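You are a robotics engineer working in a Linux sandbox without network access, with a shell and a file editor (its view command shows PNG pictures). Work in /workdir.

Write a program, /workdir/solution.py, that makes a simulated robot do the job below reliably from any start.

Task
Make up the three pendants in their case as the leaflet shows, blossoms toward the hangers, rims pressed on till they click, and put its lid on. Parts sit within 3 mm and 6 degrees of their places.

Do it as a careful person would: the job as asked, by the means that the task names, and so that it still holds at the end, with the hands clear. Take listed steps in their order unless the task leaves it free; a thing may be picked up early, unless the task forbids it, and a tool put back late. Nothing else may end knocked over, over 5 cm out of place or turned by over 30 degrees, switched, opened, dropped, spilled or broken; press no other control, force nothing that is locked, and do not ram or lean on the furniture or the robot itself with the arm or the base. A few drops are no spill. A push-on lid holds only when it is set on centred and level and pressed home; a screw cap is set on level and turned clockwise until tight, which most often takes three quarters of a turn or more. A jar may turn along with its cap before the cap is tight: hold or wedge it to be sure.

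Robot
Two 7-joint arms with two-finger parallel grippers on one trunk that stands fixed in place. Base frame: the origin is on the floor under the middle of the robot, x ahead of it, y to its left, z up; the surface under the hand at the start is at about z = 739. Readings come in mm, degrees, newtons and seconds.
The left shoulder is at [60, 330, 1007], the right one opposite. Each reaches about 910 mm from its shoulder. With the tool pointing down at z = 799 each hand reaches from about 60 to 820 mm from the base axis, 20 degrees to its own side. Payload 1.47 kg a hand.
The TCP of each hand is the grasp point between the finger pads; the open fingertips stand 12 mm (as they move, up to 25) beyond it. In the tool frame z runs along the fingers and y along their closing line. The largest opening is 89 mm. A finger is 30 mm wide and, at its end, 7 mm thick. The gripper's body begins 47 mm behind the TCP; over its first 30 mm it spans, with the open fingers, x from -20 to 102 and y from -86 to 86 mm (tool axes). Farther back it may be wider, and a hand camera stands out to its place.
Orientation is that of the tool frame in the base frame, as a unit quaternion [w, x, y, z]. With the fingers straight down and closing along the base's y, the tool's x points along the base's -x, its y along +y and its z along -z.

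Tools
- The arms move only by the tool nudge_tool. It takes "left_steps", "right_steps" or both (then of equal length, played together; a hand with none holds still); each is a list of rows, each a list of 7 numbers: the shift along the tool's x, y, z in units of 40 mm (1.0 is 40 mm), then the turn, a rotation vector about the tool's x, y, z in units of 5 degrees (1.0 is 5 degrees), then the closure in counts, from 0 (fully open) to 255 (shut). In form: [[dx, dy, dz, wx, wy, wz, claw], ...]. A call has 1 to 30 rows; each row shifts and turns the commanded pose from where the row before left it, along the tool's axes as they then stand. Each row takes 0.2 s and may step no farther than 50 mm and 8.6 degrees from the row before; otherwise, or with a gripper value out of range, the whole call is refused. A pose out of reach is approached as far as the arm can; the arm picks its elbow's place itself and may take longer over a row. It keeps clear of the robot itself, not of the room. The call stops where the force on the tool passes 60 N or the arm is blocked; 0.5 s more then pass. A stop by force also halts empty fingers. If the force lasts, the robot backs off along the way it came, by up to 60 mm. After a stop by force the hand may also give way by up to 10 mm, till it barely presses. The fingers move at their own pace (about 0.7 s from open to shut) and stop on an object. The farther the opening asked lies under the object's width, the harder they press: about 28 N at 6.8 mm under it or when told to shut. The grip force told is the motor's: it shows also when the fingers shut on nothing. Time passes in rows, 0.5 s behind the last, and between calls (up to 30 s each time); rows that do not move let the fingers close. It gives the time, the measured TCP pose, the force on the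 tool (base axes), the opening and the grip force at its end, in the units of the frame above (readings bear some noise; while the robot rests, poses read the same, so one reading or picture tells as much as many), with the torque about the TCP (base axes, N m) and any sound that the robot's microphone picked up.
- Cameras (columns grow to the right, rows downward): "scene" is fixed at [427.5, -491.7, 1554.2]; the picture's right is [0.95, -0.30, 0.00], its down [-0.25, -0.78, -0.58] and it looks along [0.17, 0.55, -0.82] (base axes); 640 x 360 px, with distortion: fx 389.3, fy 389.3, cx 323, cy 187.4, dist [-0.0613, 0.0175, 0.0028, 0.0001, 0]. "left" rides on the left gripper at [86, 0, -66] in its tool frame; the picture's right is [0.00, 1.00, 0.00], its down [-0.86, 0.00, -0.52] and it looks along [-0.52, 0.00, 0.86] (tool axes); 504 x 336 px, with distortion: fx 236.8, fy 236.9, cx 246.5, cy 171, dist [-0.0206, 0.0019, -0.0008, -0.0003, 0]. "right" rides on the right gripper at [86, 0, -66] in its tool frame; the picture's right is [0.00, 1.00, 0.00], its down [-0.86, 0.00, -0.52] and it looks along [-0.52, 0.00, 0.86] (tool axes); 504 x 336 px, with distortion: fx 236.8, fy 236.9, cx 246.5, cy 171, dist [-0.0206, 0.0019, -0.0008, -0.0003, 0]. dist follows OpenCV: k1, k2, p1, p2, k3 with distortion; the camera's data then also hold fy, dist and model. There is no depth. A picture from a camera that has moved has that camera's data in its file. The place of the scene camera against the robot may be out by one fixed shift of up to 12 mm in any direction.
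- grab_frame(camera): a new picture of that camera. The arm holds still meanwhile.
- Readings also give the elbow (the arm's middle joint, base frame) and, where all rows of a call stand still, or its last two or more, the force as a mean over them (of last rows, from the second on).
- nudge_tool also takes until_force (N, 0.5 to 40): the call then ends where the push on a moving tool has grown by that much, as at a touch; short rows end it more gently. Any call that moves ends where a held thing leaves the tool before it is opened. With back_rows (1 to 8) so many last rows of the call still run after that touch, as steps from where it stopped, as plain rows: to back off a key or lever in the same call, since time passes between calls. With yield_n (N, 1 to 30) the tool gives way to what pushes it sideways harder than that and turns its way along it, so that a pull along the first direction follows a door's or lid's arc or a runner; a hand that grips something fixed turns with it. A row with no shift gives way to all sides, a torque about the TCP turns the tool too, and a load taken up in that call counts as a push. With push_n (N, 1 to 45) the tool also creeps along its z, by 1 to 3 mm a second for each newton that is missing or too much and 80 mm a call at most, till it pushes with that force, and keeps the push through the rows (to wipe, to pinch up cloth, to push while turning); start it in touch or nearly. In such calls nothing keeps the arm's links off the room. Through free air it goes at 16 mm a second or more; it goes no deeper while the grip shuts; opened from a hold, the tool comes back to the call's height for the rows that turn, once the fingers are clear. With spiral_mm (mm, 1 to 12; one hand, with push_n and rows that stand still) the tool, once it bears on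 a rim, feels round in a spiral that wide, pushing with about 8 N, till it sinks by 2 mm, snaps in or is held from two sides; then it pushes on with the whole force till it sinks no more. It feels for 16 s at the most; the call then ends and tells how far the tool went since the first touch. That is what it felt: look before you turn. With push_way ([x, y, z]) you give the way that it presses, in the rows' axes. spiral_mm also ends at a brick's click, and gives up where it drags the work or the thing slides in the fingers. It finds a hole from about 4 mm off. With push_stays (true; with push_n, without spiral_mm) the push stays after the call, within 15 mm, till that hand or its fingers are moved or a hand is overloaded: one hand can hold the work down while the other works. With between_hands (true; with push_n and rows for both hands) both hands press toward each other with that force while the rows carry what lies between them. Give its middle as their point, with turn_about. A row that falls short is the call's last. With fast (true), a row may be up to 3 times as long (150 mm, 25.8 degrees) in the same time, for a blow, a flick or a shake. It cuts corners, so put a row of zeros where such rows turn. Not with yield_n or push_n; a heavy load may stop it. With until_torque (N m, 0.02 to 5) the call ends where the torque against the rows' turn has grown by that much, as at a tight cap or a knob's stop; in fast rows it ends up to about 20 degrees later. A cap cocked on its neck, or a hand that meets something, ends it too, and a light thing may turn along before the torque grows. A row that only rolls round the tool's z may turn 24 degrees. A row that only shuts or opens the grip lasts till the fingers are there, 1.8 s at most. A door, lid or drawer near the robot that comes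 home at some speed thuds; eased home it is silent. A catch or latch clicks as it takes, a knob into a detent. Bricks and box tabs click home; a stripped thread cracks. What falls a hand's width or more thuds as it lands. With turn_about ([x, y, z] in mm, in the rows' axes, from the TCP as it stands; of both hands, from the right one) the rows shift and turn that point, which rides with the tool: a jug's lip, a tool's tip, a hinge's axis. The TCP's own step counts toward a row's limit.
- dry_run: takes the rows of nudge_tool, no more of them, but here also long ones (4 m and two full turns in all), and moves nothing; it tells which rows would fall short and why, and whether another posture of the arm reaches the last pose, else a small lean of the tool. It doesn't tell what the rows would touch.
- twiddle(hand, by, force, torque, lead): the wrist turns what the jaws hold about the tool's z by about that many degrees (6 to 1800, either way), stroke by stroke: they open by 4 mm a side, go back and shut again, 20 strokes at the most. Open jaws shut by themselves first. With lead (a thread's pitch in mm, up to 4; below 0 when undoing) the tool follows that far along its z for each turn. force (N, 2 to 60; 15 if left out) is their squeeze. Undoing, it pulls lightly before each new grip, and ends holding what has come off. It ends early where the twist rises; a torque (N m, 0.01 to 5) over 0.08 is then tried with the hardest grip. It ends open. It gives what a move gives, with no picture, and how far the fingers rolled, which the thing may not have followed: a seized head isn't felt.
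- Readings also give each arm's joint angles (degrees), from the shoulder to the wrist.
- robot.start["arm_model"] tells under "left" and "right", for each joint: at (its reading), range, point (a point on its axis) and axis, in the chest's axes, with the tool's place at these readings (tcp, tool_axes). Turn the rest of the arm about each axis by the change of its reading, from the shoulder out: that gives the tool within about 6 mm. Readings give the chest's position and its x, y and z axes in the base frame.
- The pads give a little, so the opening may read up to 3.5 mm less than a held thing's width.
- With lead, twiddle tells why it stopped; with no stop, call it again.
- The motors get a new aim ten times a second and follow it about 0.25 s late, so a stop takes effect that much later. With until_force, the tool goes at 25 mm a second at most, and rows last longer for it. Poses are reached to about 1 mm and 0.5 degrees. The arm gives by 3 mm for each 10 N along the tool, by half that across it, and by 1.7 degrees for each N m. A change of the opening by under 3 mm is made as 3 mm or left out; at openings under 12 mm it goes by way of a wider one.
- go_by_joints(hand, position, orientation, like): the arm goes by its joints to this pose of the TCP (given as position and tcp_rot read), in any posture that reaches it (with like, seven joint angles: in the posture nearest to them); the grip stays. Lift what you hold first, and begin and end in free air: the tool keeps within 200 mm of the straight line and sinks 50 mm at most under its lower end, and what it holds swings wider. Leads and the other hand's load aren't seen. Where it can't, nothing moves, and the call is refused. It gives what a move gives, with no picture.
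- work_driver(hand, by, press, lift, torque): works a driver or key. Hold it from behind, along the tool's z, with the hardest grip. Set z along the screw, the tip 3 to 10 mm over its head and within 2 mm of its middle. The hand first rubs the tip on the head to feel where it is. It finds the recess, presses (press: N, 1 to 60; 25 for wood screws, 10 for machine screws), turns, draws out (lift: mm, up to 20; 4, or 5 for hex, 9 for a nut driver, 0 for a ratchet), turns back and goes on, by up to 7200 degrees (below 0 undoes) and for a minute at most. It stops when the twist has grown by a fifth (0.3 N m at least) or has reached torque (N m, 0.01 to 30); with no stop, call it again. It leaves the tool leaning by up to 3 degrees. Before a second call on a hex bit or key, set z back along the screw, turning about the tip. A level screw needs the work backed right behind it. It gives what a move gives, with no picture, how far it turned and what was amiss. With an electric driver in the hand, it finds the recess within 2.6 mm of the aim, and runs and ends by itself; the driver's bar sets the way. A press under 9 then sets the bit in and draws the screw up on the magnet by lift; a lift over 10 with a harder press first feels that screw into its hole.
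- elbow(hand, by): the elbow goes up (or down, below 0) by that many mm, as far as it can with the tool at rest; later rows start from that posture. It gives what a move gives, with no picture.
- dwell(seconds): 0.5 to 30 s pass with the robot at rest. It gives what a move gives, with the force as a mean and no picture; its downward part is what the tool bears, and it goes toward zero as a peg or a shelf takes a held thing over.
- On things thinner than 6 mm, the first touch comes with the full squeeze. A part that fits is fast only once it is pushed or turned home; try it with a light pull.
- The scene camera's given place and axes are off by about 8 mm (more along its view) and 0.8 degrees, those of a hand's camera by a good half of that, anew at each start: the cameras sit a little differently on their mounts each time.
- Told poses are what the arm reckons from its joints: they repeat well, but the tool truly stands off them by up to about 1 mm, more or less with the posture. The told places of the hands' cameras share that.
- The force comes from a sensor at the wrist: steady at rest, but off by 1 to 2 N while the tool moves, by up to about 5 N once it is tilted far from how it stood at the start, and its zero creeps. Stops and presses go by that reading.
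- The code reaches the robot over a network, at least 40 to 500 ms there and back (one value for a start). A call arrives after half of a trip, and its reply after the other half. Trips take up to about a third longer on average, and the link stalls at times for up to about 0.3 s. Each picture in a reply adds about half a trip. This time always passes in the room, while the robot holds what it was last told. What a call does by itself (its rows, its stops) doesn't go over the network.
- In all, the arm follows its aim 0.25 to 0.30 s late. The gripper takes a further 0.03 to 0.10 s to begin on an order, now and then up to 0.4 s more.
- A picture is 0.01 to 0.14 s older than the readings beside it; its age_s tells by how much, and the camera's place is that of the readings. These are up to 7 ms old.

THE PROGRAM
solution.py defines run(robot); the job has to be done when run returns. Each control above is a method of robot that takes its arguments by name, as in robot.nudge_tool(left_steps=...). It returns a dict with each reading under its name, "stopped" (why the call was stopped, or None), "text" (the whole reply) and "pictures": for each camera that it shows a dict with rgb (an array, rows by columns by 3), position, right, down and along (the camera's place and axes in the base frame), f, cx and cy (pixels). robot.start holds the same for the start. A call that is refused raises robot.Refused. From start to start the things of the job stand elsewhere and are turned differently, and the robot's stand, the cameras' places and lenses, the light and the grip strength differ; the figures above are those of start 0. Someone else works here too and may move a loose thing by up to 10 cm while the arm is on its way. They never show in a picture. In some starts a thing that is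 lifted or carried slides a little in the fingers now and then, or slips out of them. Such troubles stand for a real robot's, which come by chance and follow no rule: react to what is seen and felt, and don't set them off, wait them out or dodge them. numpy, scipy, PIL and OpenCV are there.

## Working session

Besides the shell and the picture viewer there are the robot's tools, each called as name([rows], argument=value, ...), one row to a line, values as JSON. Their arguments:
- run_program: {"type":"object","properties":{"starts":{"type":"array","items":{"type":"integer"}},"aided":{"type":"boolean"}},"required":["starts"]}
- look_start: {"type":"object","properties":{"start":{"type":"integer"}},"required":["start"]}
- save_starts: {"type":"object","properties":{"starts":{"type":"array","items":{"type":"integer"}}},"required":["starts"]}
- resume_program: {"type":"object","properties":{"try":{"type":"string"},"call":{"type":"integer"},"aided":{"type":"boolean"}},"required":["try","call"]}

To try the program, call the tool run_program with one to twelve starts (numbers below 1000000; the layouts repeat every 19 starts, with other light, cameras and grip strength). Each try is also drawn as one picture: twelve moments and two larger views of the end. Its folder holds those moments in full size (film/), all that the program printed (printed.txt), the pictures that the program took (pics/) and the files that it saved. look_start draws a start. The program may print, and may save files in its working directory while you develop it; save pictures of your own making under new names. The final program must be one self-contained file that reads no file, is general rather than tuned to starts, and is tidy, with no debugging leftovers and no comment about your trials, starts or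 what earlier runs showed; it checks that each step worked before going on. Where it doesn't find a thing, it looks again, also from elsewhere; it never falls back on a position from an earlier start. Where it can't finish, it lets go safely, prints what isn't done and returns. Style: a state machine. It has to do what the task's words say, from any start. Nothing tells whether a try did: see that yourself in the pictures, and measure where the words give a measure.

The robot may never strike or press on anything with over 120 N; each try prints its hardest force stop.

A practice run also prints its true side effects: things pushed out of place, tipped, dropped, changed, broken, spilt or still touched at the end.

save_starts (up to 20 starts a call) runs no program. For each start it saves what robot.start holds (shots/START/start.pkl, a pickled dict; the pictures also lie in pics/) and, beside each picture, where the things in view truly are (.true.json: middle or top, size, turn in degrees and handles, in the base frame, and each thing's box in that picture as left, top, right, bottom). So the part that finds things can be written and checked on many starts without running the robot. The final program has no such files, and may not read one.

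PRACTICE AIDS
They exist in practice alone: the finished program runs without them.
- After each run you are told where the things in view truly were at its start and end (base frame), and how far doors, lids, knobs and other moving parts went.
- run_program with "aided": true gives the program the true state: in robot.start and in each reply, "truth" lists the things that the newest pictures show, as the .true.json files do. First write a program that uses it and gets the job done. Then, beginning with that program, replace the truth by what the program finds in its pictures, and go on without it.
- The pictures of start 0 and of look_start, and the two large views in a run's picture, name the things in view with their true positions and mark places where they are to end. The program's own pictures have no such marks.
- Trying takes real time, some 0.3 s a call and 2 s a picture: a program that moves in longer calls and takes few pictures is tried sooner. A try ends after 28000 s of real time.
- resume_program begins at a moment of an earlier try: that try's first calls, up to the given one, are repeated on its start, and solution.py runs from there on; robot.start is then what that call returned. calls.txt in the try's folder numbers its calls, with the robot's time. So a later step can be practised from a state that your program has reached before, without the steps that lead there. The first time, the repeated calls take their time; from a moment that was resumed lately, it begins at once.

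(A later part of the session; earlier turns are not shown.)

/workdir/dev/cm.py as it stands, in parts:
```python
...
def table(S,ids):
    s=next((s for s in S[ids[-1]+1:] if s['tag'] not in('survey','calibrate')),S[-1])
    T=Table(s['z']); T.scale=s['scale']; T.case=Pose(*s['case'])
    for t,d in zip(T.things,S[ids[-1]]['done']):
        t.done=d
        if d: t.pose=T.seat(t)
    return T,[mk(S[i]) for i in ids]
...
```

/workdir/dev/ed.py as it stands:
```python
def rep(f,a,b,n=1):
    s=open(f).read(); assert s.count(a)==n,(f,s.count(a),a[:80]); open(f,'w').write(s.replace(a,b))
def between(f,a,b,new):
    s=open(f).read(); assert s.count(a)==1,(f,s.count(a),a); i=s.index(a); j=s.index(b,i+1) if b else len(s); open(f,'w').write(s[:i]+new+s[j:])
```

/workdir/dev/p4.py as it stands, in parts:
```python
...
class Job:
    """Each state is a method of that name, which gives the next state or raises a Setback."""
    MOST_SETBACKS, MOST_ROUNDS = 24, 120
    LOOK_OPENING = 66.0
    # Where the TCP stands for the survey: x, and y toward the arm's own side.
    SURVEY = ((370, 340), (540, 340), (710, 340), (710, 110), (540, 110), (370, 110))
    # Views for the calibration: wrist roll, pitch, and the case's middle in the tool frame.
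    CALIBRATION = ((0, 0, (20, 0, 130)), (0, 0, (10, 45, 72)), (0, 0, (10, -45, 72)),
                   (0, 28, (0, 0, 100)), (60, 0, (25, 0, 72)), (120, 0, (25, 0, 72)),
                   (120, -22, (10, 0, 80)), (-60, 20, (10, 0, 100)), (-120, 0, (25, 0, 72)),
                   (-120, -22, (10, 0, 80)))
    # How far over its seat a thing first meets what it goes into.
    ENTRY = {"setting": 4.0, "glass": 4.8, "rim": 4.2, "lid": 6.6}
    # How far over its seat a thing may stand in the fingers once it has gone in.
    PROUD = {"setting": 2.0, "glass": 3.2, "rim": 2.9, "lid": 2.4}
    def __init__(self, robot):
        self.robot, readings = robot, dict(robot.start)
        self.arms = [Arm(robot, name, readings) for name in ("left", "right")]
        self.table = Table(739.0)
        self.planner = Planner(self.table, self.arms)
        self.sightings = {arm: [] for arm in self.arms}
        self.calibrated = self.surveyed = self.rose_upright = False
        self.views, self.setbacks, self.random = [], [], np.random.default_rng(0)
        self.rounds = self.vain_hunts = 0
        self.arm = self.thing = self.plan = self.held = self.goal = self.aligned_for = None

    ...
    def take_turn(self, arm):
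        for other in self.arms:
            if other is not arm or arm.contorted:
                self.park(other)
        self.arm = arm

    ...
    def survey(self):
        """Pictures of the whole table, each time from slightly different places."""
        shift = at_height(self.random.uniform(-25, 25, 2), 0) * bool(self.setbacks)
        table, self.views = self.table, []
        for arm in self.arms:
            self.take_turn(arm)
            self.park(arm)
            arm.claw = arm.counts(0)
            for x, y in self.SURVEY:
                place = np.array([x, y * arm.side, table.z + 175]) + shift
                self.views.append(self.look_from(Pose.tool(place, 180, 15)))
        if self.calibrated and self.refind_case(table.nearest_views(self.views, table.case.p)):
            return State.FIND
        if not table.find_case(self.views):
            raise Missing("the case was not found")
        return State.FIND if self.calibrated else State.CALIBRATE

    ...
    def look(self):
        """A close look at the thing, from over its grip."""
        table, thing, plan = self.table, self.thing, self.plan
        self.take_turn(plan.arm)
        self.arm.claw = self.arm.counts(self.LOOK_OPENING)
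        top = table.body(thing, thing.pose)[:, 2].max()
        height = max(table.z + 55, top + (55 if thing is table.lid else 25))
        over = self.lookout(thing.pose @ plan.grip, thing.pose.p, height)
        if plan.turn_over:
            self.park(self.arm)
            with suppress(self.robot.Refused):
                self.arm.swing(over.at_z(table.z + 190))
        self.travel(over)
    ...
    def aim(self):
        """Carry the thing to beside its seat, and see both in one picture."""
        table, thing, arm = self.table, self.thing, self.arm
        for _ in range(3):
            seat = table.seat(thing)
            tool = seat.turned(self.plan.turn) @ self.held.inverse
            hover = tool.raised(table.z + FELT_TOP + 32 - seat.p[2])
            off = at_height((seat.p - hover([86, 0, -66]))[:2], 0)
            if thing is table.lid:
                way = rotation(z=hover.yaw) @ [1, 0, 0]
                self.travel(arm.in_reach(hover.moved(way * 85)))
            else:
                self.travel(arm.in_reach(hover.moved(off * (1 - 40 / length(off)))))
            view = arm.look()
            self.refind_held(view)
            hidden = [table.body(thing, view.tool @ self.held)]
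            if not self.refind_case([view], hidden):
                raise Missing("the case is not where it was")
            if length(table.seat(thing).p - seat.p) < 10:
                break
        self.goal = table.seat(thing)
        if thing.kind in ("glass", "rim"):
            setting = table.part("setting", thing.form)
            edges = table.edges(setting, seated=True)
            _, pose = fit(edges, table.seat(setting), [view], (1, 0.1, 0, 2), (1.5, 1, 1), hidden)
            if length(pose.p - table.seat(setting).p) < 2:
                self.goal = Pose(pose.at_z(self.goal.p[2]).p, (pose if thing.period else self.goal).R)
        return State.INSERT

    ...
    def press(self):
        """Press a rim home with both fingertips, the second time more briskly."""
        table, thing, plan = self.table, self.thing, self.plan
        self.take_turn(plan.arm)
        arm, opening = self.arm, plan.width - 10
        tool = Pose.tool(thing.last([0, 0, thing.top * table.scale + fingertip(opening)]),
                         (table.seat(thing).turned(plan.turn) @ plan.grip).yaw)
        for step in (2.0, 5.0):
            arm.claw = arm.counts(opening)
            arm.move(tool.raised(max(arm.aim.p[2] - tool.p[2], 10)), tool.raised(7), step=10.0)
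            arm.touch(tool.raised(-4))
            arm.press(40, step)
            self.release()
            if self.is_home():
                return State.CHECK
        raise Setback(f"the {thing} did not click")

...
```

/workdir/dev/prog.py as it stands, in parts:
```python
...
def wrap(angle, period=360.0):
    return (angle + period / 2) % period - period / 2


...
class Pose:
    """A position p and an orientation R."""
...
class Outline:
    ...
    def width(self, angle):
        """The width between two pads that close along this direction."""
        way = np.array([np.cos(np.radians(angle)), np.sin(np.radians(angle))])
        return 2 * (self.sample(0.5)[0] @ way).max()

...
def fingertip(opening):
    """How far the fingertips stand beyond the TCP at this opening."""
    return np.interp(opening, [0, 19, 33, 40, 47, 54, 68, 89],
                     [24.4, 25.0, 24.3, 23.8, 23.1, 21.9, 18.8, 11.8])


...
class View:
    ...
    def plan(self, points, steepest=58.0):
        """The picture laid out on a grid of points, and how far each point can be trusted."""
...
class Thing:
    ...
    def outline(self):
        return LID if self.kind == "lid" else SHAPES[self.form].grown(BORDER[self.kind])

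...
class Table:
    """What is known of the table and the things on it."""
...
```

```bash
cd /workdir/dev; cat > e.py <<'E'
from ed import *
f='p4.py'
between(f,'''    # Where the TCP stands for the survey''','''    # Views for the calibration''','''    ROUGH_TABLE_HEIGHT = 739.0
    # Views for the survey: the TCP's x, its y toward the arm's own side, and the pitch.
    SURVEY = ((370, 340, 15), (540, 340, 15), (710, 340, 24), (710, 110, 24), (540, 110, 15), (370, 110, 15))
''')
rep(f,'Table(739.0)','Table(self.ROUGH_TABLE_HEIGHT)')
rep(f,'for x, y in self.SURVEY','for x, y, pitch in self.SURVEY')
rep(f,'Pose.tool(place, 180, 15)','Pose.tool(place, 180, pitch)')
rep(f,'''        self.arm = self.thing = self.plan''','''        self.arm = self.arms[0]
        self.thing = self.plan''')
between(f,'''        table, thing, plan = self.table, self.thing, self.plan
        self.take_turn(plan.arm)
        arm, opening''','''        for step in (2.0, 5.0)''','''        table, thing, arm = self.table, self.thing, self.arm
        yaw = arm.aim.yaw - wrap(arm.aim.yaw - table.case.yaw, 90) * bool(thing.period)
        opening = thing.outline.width(yaw - table.case.yaw + 90) * table.scale - 10
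        tool = Pose.tool(thing.last([0, 0, thing.top * table.scale + fingertip(opening)]), yaw)
''')
E
python e.py; ./mk.sh; python -m pyflakes prog.py; python -m pycodestyle --max-line-length=110 prog.py | head; awk 'length>110 {print FILENAME": "FNR": "length}' p1.py p2.py p3.py p4.py
```

```text
built
p3.py: 54: 111
p3.py: 117: 112
p3.py: 331: 116
p3.py: 378: 112
p3.py: 389: 111
python3.13: No module named pyflakes
python3.13: No module named pycodestyle
```

run_program(starts=[74,75,77,81,84,86,90], aided=true)

```text
start 74: the program ran to its end; ended at 556 s after 302 calls; force stops 0; side effects: none; picture: runs/027_start74/film.png
truly, at the start (base frame, mm): pendant case middle [567.0, -2.0, 754.0], turned -81.0 degrees; oval brass setting middle [582.0, 202.0, 745.0], turned -142.0 degrees; oval picture glass middle [443.0, -25.0, 747.0], turned 87.0 degrees; round brass setting middle [434.0, -144.0, 745.0], turned 146.0 degrees; round picture glass middle [335.0, 8.0, 747.0], turned 179.0 degrees; square brass setting middle [399.0, 127.0, 745.0], turned -36.0 degrees; square picture glass middle [715.0, 291.0, 747.0], turned 125.0 degrees; glazed case lid middle [711.0, -57.0, 765.0], turned 95.0 degrees; oval bronze rim middle [493.0, -312.0, 746.0], turned -83.0 degrees; round bronze rim middle [613.0, -330.0, 746.0], turned -86.0 degrees; square bronze rim middle [707.0, 172.0, 746.0], turned 84.0 degrees
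truly, at the end (base frame, mm): pendant case middle [567.0, -2.0, 754.0], turned -81.0 degrees; oval brass setting middle [558.0, 66.0, 767.0], turned -81.0 degrees; oval picture glass middle [552.0, 65.0, 772.0], turned -80.0 degrees; round brass setting middle [569.0, -1.0, 767.0], turned -84.0 degrees; round picture glass middle [562.0, -2.0, 772.0], turned -81.0 degrees; square brass setting middle [579.0, -69.0, 767.0], turned -82.0 degrees; square picture glass middle [573.0, -69.0, 772.0], turned -82.0 degrees; glazed case lid middle [567.0, -2.0, 780.0], turned 99.0 degrees; oval bronze rim middle [552.0, 65.0, 772.0], turned -82.0 degrees; round bronze rim middle [562.0, -2.0, 772.0], turned -50.0 degrees; square bronze rim middle [572.0, -70.0, 772.0], turned 98.0 degrees; brown carton back bottom flap middle [415.0, 639.0, 752.0], turned to 0.0 degrees (shut 90.0, open 0.0); purple painted pane middle [596.0, -478.0, 790.0], turned -84.0 degrees; brown carton right wall middle [506.0, 619.0, 745.0], turned to 2.0 degrees (shut 90.0, open 0.0); red tape gun middle [560.0, 441.0, 770.0], turned 11.0 degrees; brown carton back wall middle [503.0, 649.0, 752.0], turned to 178.0 degrees (shut 90.0, open 0.0)
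truly, parts that move: brown carton right bottom flap turns from 90 (shut) to 0 (open) degrees: -0 at the start, -0 to -0 on the way, -0 at the end; brown carton back bottom flap turns from 90 (shut) to 0 (open) degrees: 0 at the start, 0 to 0 on the way, 0 at the end; brown carton right wall turns from 90 (shut) to 0 (open) degrees: 2 at the start, 2 to 2 on the way, 2 at the end; brown carton back wall turns from 90 (shut) to 0 (open) degrees: 178 at the start, 178 to 178 on the way, 178 at the end; brown carton right top flap turns from 90 (shut) to 0 (open) degrees: -0 at the start, -0 to -0 on the way, -0 at the end; brown carton back top flap turns from 90 (shut) to 0 (open) degrees: 0 at the start, 0 to 0 on the way, 0 at the end
The pendants are made up and the lid is on.

start 75: the program ran to its end; ended at 613 s after 316 calls; force stops 0; side effects: none; picture: runs/027_start75/film.png
truly, at the start (base frame, mm): pendant case middle [644.0, 131.0, 757.0], turned -87.0 degrees; oval brass setting middle [548.0, 358.0, 748.0], turned -56.0 degrees; oval picture glass middle [676.0, -53.0, 750.0], turned 157.0 degrees; round brass setting middle [402.0, -25.0, 748.0], turned 141.0 degrees; round picture glass middle [533.0, 107.0, 750.0], turned 123.0 degrees; square brass setting middle [819.0, 308.0, 748.0], turned 41.0 degrees; square picture glass middle [500.0, 211.0, 750.0], turned 163.0 degrees; glazed case lid middle [787.0, 130.0, 767.0], turned -94.0 degrees; oval bronze rim middle [522.0, -199.0, 749.0], turned 101.0 degrees; round bronze rim middle [531.0, 7.0, 749.0], turned 85.0 degrees; square bronze rim middle [728.0, 289.0, 749.0], turned -34.0 degrees; purple painted pane middle [602.0, -303.0, 792.0], turned -92.0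 degrees; blue painted pane middle [641.0, -305.0, 792.0], turned -92.0 degrees
truly, at the end (base frame, mm): pendant case middle [644.0, 131.0, 757.0], turned -87.0 degrees; oval brass setting middle [642.0, 197.0, 769.0], turned -88.0 degrees; oval picture glass middle [637.0, 196.0, 774.0], turned -88.0 degrees; round brass setting middle [645.0, 131.0, 769.0], turned -88.0 degrees; round picture glass middle [639.0, 132.0, 774.0], turned -88.0 degrees; square brass setting middle [648.0, 66.0, 769.0], turned -86.0 degrees; square picture glass middle [642.0, 66.0, 774.0], turned -86.0 degrees; glazed case lid middle [645.0, 131.0, 782.0], turned -87.0 degrees; oval bronze rim middle [636.0, 196.0, 774.0], turned 92.0 degrees; round bronze rim middle [639.0, 131.0, 774.0], turned 87.0 degrees; square bronze rim middle [642.0, 65.0, 774.0], turned 4.0 degrees; purple painted pane middle [602.0, -303.0, 792.0], turned -92.0 degrees; lantern base middle [660.0, -470.0, 806.0], turned -92.0 degrees; blue painted pane middle [641.0, -305.0, 792.0], turned -92.0 degrees; grooved post middle [665.0, -610.0, 803.0], turned -92.0 degrees; red painted pane middle [680.0, -306.0, 792.0], turned -92.0 degrees
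check: the oval glass does not seem to sit in its place
The pendants are made up and the lid is on.

start 77: the program ran to its end; ended at 620 s after 317 calls; force stops 0; side effects: none; picture: runs/027_start77/film.png
truly, at the start (base frame, mm): pendant case middle [603.0, -7.0, 761.0], turned -89.0 degrees; oval brass setting middle [606.0, 240.0, 752.0], turned 68.0 degrees; oval picture glass middle [454.0, -38.0, 754.0], turned 162.0 degrees; round brass setting middle [549.0, -194.0, 752.0], turned -118.0 degrees; round picture glass middle [435.0, 94.0, 754.0], turned 102.0 degrees; square brass setting middle [777.0, 287.0, 752.0], turned 178.0 degrees; square picture glass middle [491.0, 30.0, 754.0], turned 54.0 degrees; glazed case lid middle [755.0, -53.0, 772.0], turned -86.0 degrees; oval bronze rim middle [681.0, -279.0, 753.0], turned -88.0 degrees; round bronze rim middle [487.0, -340.0, 753.0], turned -28.0 degrees; square bronze rim middle [537.0, 330.0, 753.0], turned -63.0 degrees; purple painted pane middle [569.0, -408.0, 796.0], turned -92.0 degrees; blue painted pane middle [609.0, -409.0, 796.0], turned -92.0 degrees; red painted pane middle [648.0, -411.0, 796.0], turned -92.0 degrees; pane rack middle [628.0, -410.0, 760.0], turned -92.0 degrees; yellow painted pane middle [687.0, -412.0, 796.0], turned -92.0 degrees
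truly, at the end (base frame, mm): pendant case middle [603.0, -7.0, 761.0], turned -88.0 degrees; oval brass setting middle [602.0, 61.0, 774.0], turned -87.0 degrees; oval picture glass middle [596.0, 61.0, 779.0], turned -88.0 degrees; round brass setting middle [603.0, -6.0, 774.0], turned -88.0 degrees; round picture glass middle [597.0, -6.0, 779.0], turned -87.0 degrees; square brass setting middle [606.0, -75.0, 774.0], turned -88.0 degrees; square picture glass middle [600.0, -75.0, 779.0], turned -88.0 degrees; glazed case lid middle [603.0, -7.0, 788.0], turned -88.0 degrees; oval bronze rim middle [596.0, 61.0, 779.0], turned -87.0 degrees; round bronze rim middle [597.0, -6.0, 779.0], turned -27.0 degrees; square bronze rim middle [600.0, -75.0, 779.0], turned 2.0 degrees; purple painted pane middle [569.0, -408.0, 796.0], turned -92.0 degrees; blue painted pane middle [609.0, -409.0, 796.0], turned -92.0 degrees; red painted pane middle [648.0, -411.0, 796.0], turned -92.0 degrees; pane rack middle [628.0, -410.0, 760.0], turned -92.0 degrees; lantern base middle [627.0, -575.0, 810.0], turned -92.0 degrees
truly, parts that move: brown carton right wall turns from 90 (shut) to 0 (open) degrees: 2 at the start, 2 to 2 on the way, 2 at the end
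aim: something slipped out of the right hand
The pendants are made up and the lid is on.

start 81: the program ran to its end; ended at 643 s after 369 calls; force stops 0; side effects: none; picture: runs/027_start81/film.png
truly, at the start (base frame, mm): pendant case middle [625.0, 47.0, 748.0], turned -91.0 degrees; oval brass setting middle [837.0, 302.0, 739.0], turned 36.0 degrees; oval picture glass middle [511.0, 35.0, 741.0], turned -82.0 degrees; round brass setting middle [401.0, -80.0, 739.0], turned -62.0 degrees; round picture glass middle [519.0, 118.0, 741.0], turned 10.0 degrees; square brass setting middle [670.0, 390.0, 739.0], turned -26.0 degrees; square picture glass middle [486.0, 232.0, 741.0], turned -130.0 degrees; glazed case lid middle [770.0, -5.0, 759.0], turned -95.0 degrees; oval bronze rim middle [704.0, -234.0, 740.0], turned -139.0 degrees; round bronze rim middle [492.0, -98.0, 740.0], turned 77.0 degrees; square bronze rim middle [732.0, 205.0, 740.0], turned 53.0 degrees; purple painted pane middle [545.0, -342.0, 786.0], turned -97.0 degrees; blue painted pane middle [587.0, -347.0, 786.0], turned -97.0 degrees
truly, at the end (base frame, mm): pendant case middle [614.0, -26.0, 748.0], turned -91.0 degrees; oval brass setting middle [616.0, 42.0, 760.0], turned -91.0 degrees; oval picture glass middle [610.0, 42.0, 766.0], turned -91.0 degrees; round brass setting middle [615.0, -25.0, 760.0], turned -93.0 degrees; round picture glass middle [608.0, -25.0, 766.0], turned -91.0 degrees; square brass setting middle [614.0, -94.0, 760.0], turned -91.0 degrees; square picture glass middle [608.0, -94.0, 766.0], turned -91.0 degrees; glazed case lid middle [614.0, -26.0, 774.0], turned -91.0 degrees; oval bronze rim middle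 [610.0, 42.0, 766.0], turned -91.0 degrees; round bronze rim middle [609.0, -25.0, 766.0], turned 73.0 degrees; square bronze rim middle [608.0, -94.0, 766.0], turned 89.0 degrees; purple painted pane middle [545.0, -342.0, 786.0], turned -97.0 degrees; blue painted pane middle [587.0, -347.0, 786.0], turned -97.0 degrees; lantern base middle [593.0, -514.0, 796.0], turned -97.0 degrees; grooved post middle [589.0, -655.0, 790.0], turned -97.0 degrees; red painted pane middle [628.0, -352.0, 786.0], turned -97.0 degrees
truly, parts that move: brown carton right wall turns from 90 (shut) to 0 (open) degrees: 2 at the start, 2 to 2 on the way, 2 at the end
calibrate: the case is not where it was
pick: something slipped out of the left hand
The pendants are made up and the lid is on.

start 84: the program ran to its end; ended at 741 s after 344 calls; force stops 0; side effects: none; picture: runs/027_start84/film.png
truly, at the start (base frame, mm): pendant case middle [656.0, -80.0, 754.0], turned -75.0 degrees; oval brass setting middle [759.0, 262.0, 745.0], turned -88.0 degrees; oval picture glass middle [500.0, -268.0, 747.0], turned -12.0 degrees; round brass setting middle [770.0, -245.0, 745.0], turned -103.0 degrees; round picture glass middle [490.0, 224.0, 747.0], turned 61.0 degrees; square brass setting middle [761.0, 134.0, 745.0], turned 9.0 degrees; square picture glass middle [693.0, 140.0, 747.0], turned 165.0 degrees; glazed case lid middle [817.0, -82.0, 764.0], turned -98.0 degrees; oval bronze rim middle [534.0, 14.0, 746.0], turned 70.0 degrees; round bronze rim middle [535.0, -194.0, 746.0], turned 57.0 degrees; square bronze rim middle [558.0, 130.0, 746.0], turned -143.0 degrees; red tape gun middle [660.0, 452.0, 770.0], turned 10.0 degrees
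truly, at the end (base frame, mm): pendant case middle [657.0, -76.0, 754.0], turned -77.0 degrees; oval brass setting middle [642.0, -12.0, 766.0], turned -79.0 degrees; oval picture glass middle [636.0, -13.0, 771.0], turned -80.0 degrees; round brass setting middle [657.0, -76.0, 766.0], turned -76.0 degrees; round picture glass middle [651.0, -77.0, 771.0], turned -76.0 degrees; square brass setting middle [672.0, -139.0, 766.0], turned -77.0 degrees; square picture glass middle [666.0, -141.0, 771.0], turned -77.0 degrees; glazed case lid middle [657.0, -76.0, 779.0], turned -77.0 degrees; oval bronze rim middle [636.0, -13.0, 771.0], turned 100.0 degrees; round bronze rim middle [651.0, -77.0, 771.0], turned 71.0 degrees; square bronze rim middle [666.0, -141.0, 771.0], turned -166.0 degrees; brown carton right bottom flap middle [527.0, 624.0, 746.0], turned to -0.0 degrees (shut 90.0, open 0.0); brown carton back bottom flap middle [520.0, 654.0, 752.0], turned to 0.0 degrees (shut 90.0, open 0.0); purple painted pane middle [673.0, -467.0, 792.0], turned -85.0 degrees; brown carton right wall middle [611.0, 631.0, 746.0], turned to 2.0 degrees (shut 90.0, open 0.0); brown carton back wall middle [609.0, 661.0, 752.0], turned to 178.0 degrees (shut 90.0, open 0.0)
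truly, parts that move: brown carton right bottom flap turns from 90 (shut) to 0 (open) degrees: -0 at the start, -0 to -0 on the way, -0 at the end; brown carton back bottom flap turns from 90 (shut) to 0 (open) degrees: 0 at the start, 0 to 0 on the way, 0 at the end; brown carton right wall turns from 90 (shut) to 0 (open) degrees: 2 at the start, 2 to 2 on the way, 2 at the end; brown carton back wall turns from 90 (shut) to 0 (open) degrees: 178 at the start, 178 to 178 on the way, 178 at the end; brown carton right top flap turns from 90 (shut) to 0 (open) degrees: -0 at the start, -0 to -0 on the way, -0 at the end; brown carton back top flap turns from 90 (shut) to 0 (open) degrees: 0 at the start, 0 to 0 on the way, 0 at the end
aim: something slipped out of the right hand
The pendants are made up and the lid is on.

start 86: the program ran to its end; ended at 811 s after 448 calls; force stops 0; side effects: none; picture: runs/027_start86/film.png
truly, at the start (base frame, mm): pendant case middle [554.0, -8.0, 754.0], turned -18.0 degrees; oval brass setting middle [789.0, 223.0, 746.0], turned -116.0 degrees; oval picture glass middle [592.0, -198.0, 748.0], turned 62.0 degrees; round brass setting middle [439.0, -202.0, 746.0], turned 141.0 degrees; round picture glass middle [544.0, 259.0, 748.0], turned 110.0 degrees; square brass setting middle [409.0, 122.0, 746.0], turned 2.0 degrees; square picture glass middle [671.0, 284.0, 748.0], turned 115.0 degrees; glazed case lid middle [796.0, 4.0, 765.0], turned 100.0 degrees; oval bronze rim middle [748.0, -221.0, 747.0], turned 143.0 degrees; round bronze rim middle [638.0, -292.0, 747.0], turned -150.0 degrees; square bronze rim middle [688.0, 175.0, 747.0], turned -85.0 degrees; purple painted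 pane middle [628.0, -423.0, 792.0], turned -85.0 degrees; red tape gun middle [613.0, 496.0, 771.0], turned 10.0 degrees
truly, at the end (base frame, mm): pendant case middle [554.0, -8.0, 754.0], turned -18.0 degrees; oval brass setting middle [492.0, 12.0, 767.0], turned -18.0 degrees; oval picture glass middle [490.0, 7.0, 772.0], turned -16.0 degrees; round brass setting middle [553.0, -7.0, 767.0], turned -17.0 degrees; round picture glass middle [551.0, -13.0, 772.0], turned -17.0 degrees; square brass setting middle [616.0, -28.0, 767.0], turned -19.0 degrees; square picture glass middle [614.0, -33.0, 772.0], turned -19.0 degrees; glazed case lid middle [553.0, -8.0, 780.0], turned 162.0 degrees; oval bronze rim middle [490.0, 7.0, 772.0], turned 161.0 degrees; round bronze rim middle [552.0, -13.0, 772.0], turned -133.0 degrees; square bronze rim middle [614.0, -33.0, 772.0], turned -109.0 degrees; brown carton right bottom flap middle [479.0, 668.0, 746.0], turned to -0.0 degrees (shut 90.0, open 0.0); brown carton back bottom flap middle [472.0, 697.0, 753.0], turned to 0.0 degrees (shut 90.0, open 0.0); purple painted pane middle [628.0, -423.0, 792.0], turned -85.0 degrees; red tape gun middle [613.0, 496.0, 771.0], turned 10.0 degrees; brown carton right wall middle [563.0, 675.0, 746.0], turned to 2.0 degrees (shut 90.0, open 0.0)
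truly, parts that move: brown carton right bottom flap turns from 90 (shut) to 0 (open) degrees: -0 at the start, -0 to -0 on the way, -0 at the end; brown carton back bottom flap turns from 90 (shut) to 0 (open) degrees: 0 at the start, 0 to 0 on the way, 0 at the end; brown carton right wall turns from 90 (shut) to 0 (open) degrees: 2 at the start, 2 to 2 on the way, 2 at the end; brown carton back wall turns from 90 (shut) to 0 (open) degrees: 178 at the start, 178 to 178 on the way, 178 at the end; brown carton right top flap turns from 90 (shut) to 0 (open) degrees: -0 at the start, -0 to -0 on the way, -0 at the end
set_down: something slipped out of the left hand
aim: something slipped out of the left hand
pick: the fingers did not close on the oval setting
pick: the fingers did not close on the oval setting
look: the oval setting is not where it was
hunt: the oval setting is not where it was lost
aim: something slipped out of the right hand
The pendants are made up and the lid is on.

start 90: the program ran to its end; ended at 573 s after 296 calls; force stops 0; side effects: none; picture: runs/027_start90/film.png
truly, at the start (base frame, mm): pendant case middle [592.0, -27.0, 751.0], turned -94.0 degrees; oval brass setting middle [467.0, -7.0, 742.0], turned 132.0 degrees; oval picture glass middle [420.0, -178.0, 744.0], turned 70.0 degrees; round brass setting middle [468.0, -88.0, 742.0], turned -107.0 degrees; round picture glass middle [849.0, 178.0, 744.0], turned -5.0 degrees; square brass setting middle [690.0, 227.0, 742.0], turned 132.0 degrees; square picture glass middle [494.0, 71.0, 744.0], turned 164.0 degrees; glazed case lid middle [753.0, -18.0, 763.0], turned -76.0 degrees; oval bronze rim middle [705.0, -188.0, 743.0], turned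 -134.0 degrees; round bronze rim middle [628.0, -322.0, 743.0], turned 109.0 degrees; square bronze rim middle [422.0, 180.0, 743.0], turned 176.0 degrees; purple painted pane middle [543.0, -455.0, 788.0], turned -96.0 degrees; blue painted pane middle [583.0, -459.0, 788.0], turned -96.0 degrees; red painted pane middle [624.0, -464.0, 788.0], turned -96.0 degrees; yellow painted pane middle [664.0, -468.0, 788.0], turned -96.0 degrees; pane rack middle [604.0, -462.0, 751.0], turned -96.0 degrees
truly, at the end (base frame, mm): pendant case middle [592.0, -27.0, 751.0], turned -94.0 degrees; oval brass setting middle [598.0, 42.0, 764.0], turned -94.0 degrees; oval picture glass middle [591.0, 43.0, 770.0], turned -94.0 degrees; round brass setting middle [592.0, -27.0, 764.0], turned -94.0 degrees; round picture glass middle [586.0, -27.0, 770.0], turned -94.0 degrees; square brass setting middle [589.0, -96.0, 764.0], turned -93.0 degrees; square picture glass middle [583.0, -96.0, 770.0], turned -93.0 degrees; glazed case lid middle [593.0, -27.0, 778.0], turned -94.0 degrees; oval bronze rim middle [591.0, 43.0, 770.0], turned -94.0 degrees; round bronze rim middle [586.0, -27.0, 770.0], turned 136.0 degrees; square bronze rim middle [582.0, -96.0, 770.0], turned 177.0 degrees; purple painted pane middle [543.0, -455.0, 788.0], turned -96.0 degrees; blue painted pane middle [583.0, -459.0, 788.0], turned -96.0 degrees; red painted pane middle [624.0, -464.0, 788.0], turned -96.0 degrees; pane rack middle [604.0, -462.0, 751.0], turned -96.0 degrees; lantern base middle [590.0, -626.0, 800.0], turned -96.0 degrees
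truly, parts that move: brown carton right bottom flap turns from 90 (shut) to 0 (open) degrees: -0 at the start, -0 to -0 on the way, -0 at the end; brown carton right wall turns from 90 (shut) to 0 (open) degrees: 2 at the start, 2 to 2 on the way, 2 at the end; brown carton right top flap turns from 90 (shut) to 0 (open) degrees: -0 at the start, -0 to -0 on the way, -0 at the end; brown carton back bottom flap turns from 90 (shut) to 0 (open) degrees: 0 at the start, 0 to 0 on the way, 0 at the end
The pendants are made up and the lid is on.
```

```bash
cd /workdir/dev; wc -l p1.py p2.py p3.py p4.py; grep -E "PRINT|SCORE hunt|HUNT|plan " ../runs/027_start86/log.txt | cut -c1-220 | head -80
```

```text
  718 p1.py
  183 p2.py
  418 p3.py
  508 p4.py
 1827 total
    plan oval setting left roll -19 grip -90 tilt 32 h 0.8 cost 1.8 turn 0.0 spot [605.0, 200.0, 743.0] 
PRINT set_down: something slipped out of the left hand
    SCORE hunt 0.61  ([-1.0, -1.0], 0.5, -0.5, 'tilt', 0.0, 0)
    HUNT oval setting h 0.0 in case [94.4, 268.2, -0.0] from last 59.5 done False
    plan oval setting left roll -11 grip -90 tilt 0 h 3.2 cost 5.4 turn 0 spot None 
PRINT aim: something slipped out of the left hand
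    SCORE hunt 0.58  ([-0.6, -0.8], -0.0, 0.8, 'tilt', 9.3, 8)
    HUNT oval setting h 22.4 in case [-45.5, -6.2, 22.4] from last 39.5 done False
    plan oval setting left roll 2 grip 180 tilt 10 h 5.2 cost 1.3 turn 0.0 spot [480.0, -100.0, 743.0] 
PRINT pick: the fingers did not close on the oval setting
    SCORE hunt 0.51  ([0.2, -0.2], 0.3, 1.0, 'tilt', 7.0, 6)
    HUNT oval setting h 21.7 in case [-42.4, 16.5, 21.8] from last 22.7 done False
    plan oval setting left roll 23 grip 180 tilt 10 h 5.2 cost 1.7 turn 0.0 spot [580.0, 100.0, 743.0] 
PRINT pick: the fingers did not close on the oval setting
    SCORE hunt 0.4 over ([-1.0, -1.1], -1.3, 4.7, 'tilt', 18.6, 17)
    HUNT oval setting h 8.2 in case [-42.7, 61.6, 8.3] from last 45.4 done False
    plan oval setting right roll 54 grip -90 tilt 25 h 1.5 cost 2.0 turn 0.0 spot [530.0, 125.0, 743.0] 
PRINT look: the oval setting is not where it was
    SCORE hunt 0.0  ([-7.1, -120.5], 14.2, 64.0, 'tilt', 8.4, 0)
PRINT hunt: the oval setting is not where it was lost
    SCORE hunt 0.54  ([0.2, -0.2], 0.1, -1.1, 'tilt', 0.0, 0)
    HUNT oval setting h 0.0 in case [-106.1, 107.7, 0.3] from last 0.5 done False
    plan square setting right roll 40 grip -90 tilt 0 h 3.2 cost 0.4 turn 0 spot None 
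    plan oval setting right roll -9 grip -90 tilt 0 h 3.2 cost 0.1 turn 0 spot None 
    plan round setting left roll -72 grip -90 tilt 0 h 3.2 cost 0.7 turn 0 spot None 
    plan square glass left roll 28 grip 90 tilt 0 h 3.2 cost 0.3 turn 0 spot None 
    plan oval glass right roll 138 grip -90 tilt 0 h 3.2 cost 3.6 turn 0 spot None 
    plan round glass left roll 57 grip 120 tilt 0 h 3.2 cost 0.6 turn 0 spot None 
    plan square rim left roll 19 grip 180 tilt 0 h 3.2 cost 0.2 turn 0 spot None 
    plan oval rim right roll 44 grip 90 tilt 0 h 3.2 cost 2.4 turn 180 spot None 
    plan round rim right roll 56 grip -120 tilt 0 h 3.2 cost 0.6 turn 0 spot None 
PRINT aim: something slipped out of the right hand
    SCORE hunt 0.84  ([-0.0, -0.5], 1.6, 0.0, 'tilt', 0.0, 0)
    HUNT round rim h 0.0 in case [103.8, -175.1, 0.1] from last 65.4 done False
    plan round rim right roll 1 grip -135 tilt 0 h 3.2 cost 0.0 turn 0 spot None 
    plan lid right roll 1 grip 105 tilt 32 h 30.0 cost 2.4 turn 180 spot None 
PRINT The pendants are made up and the lid is on.
```

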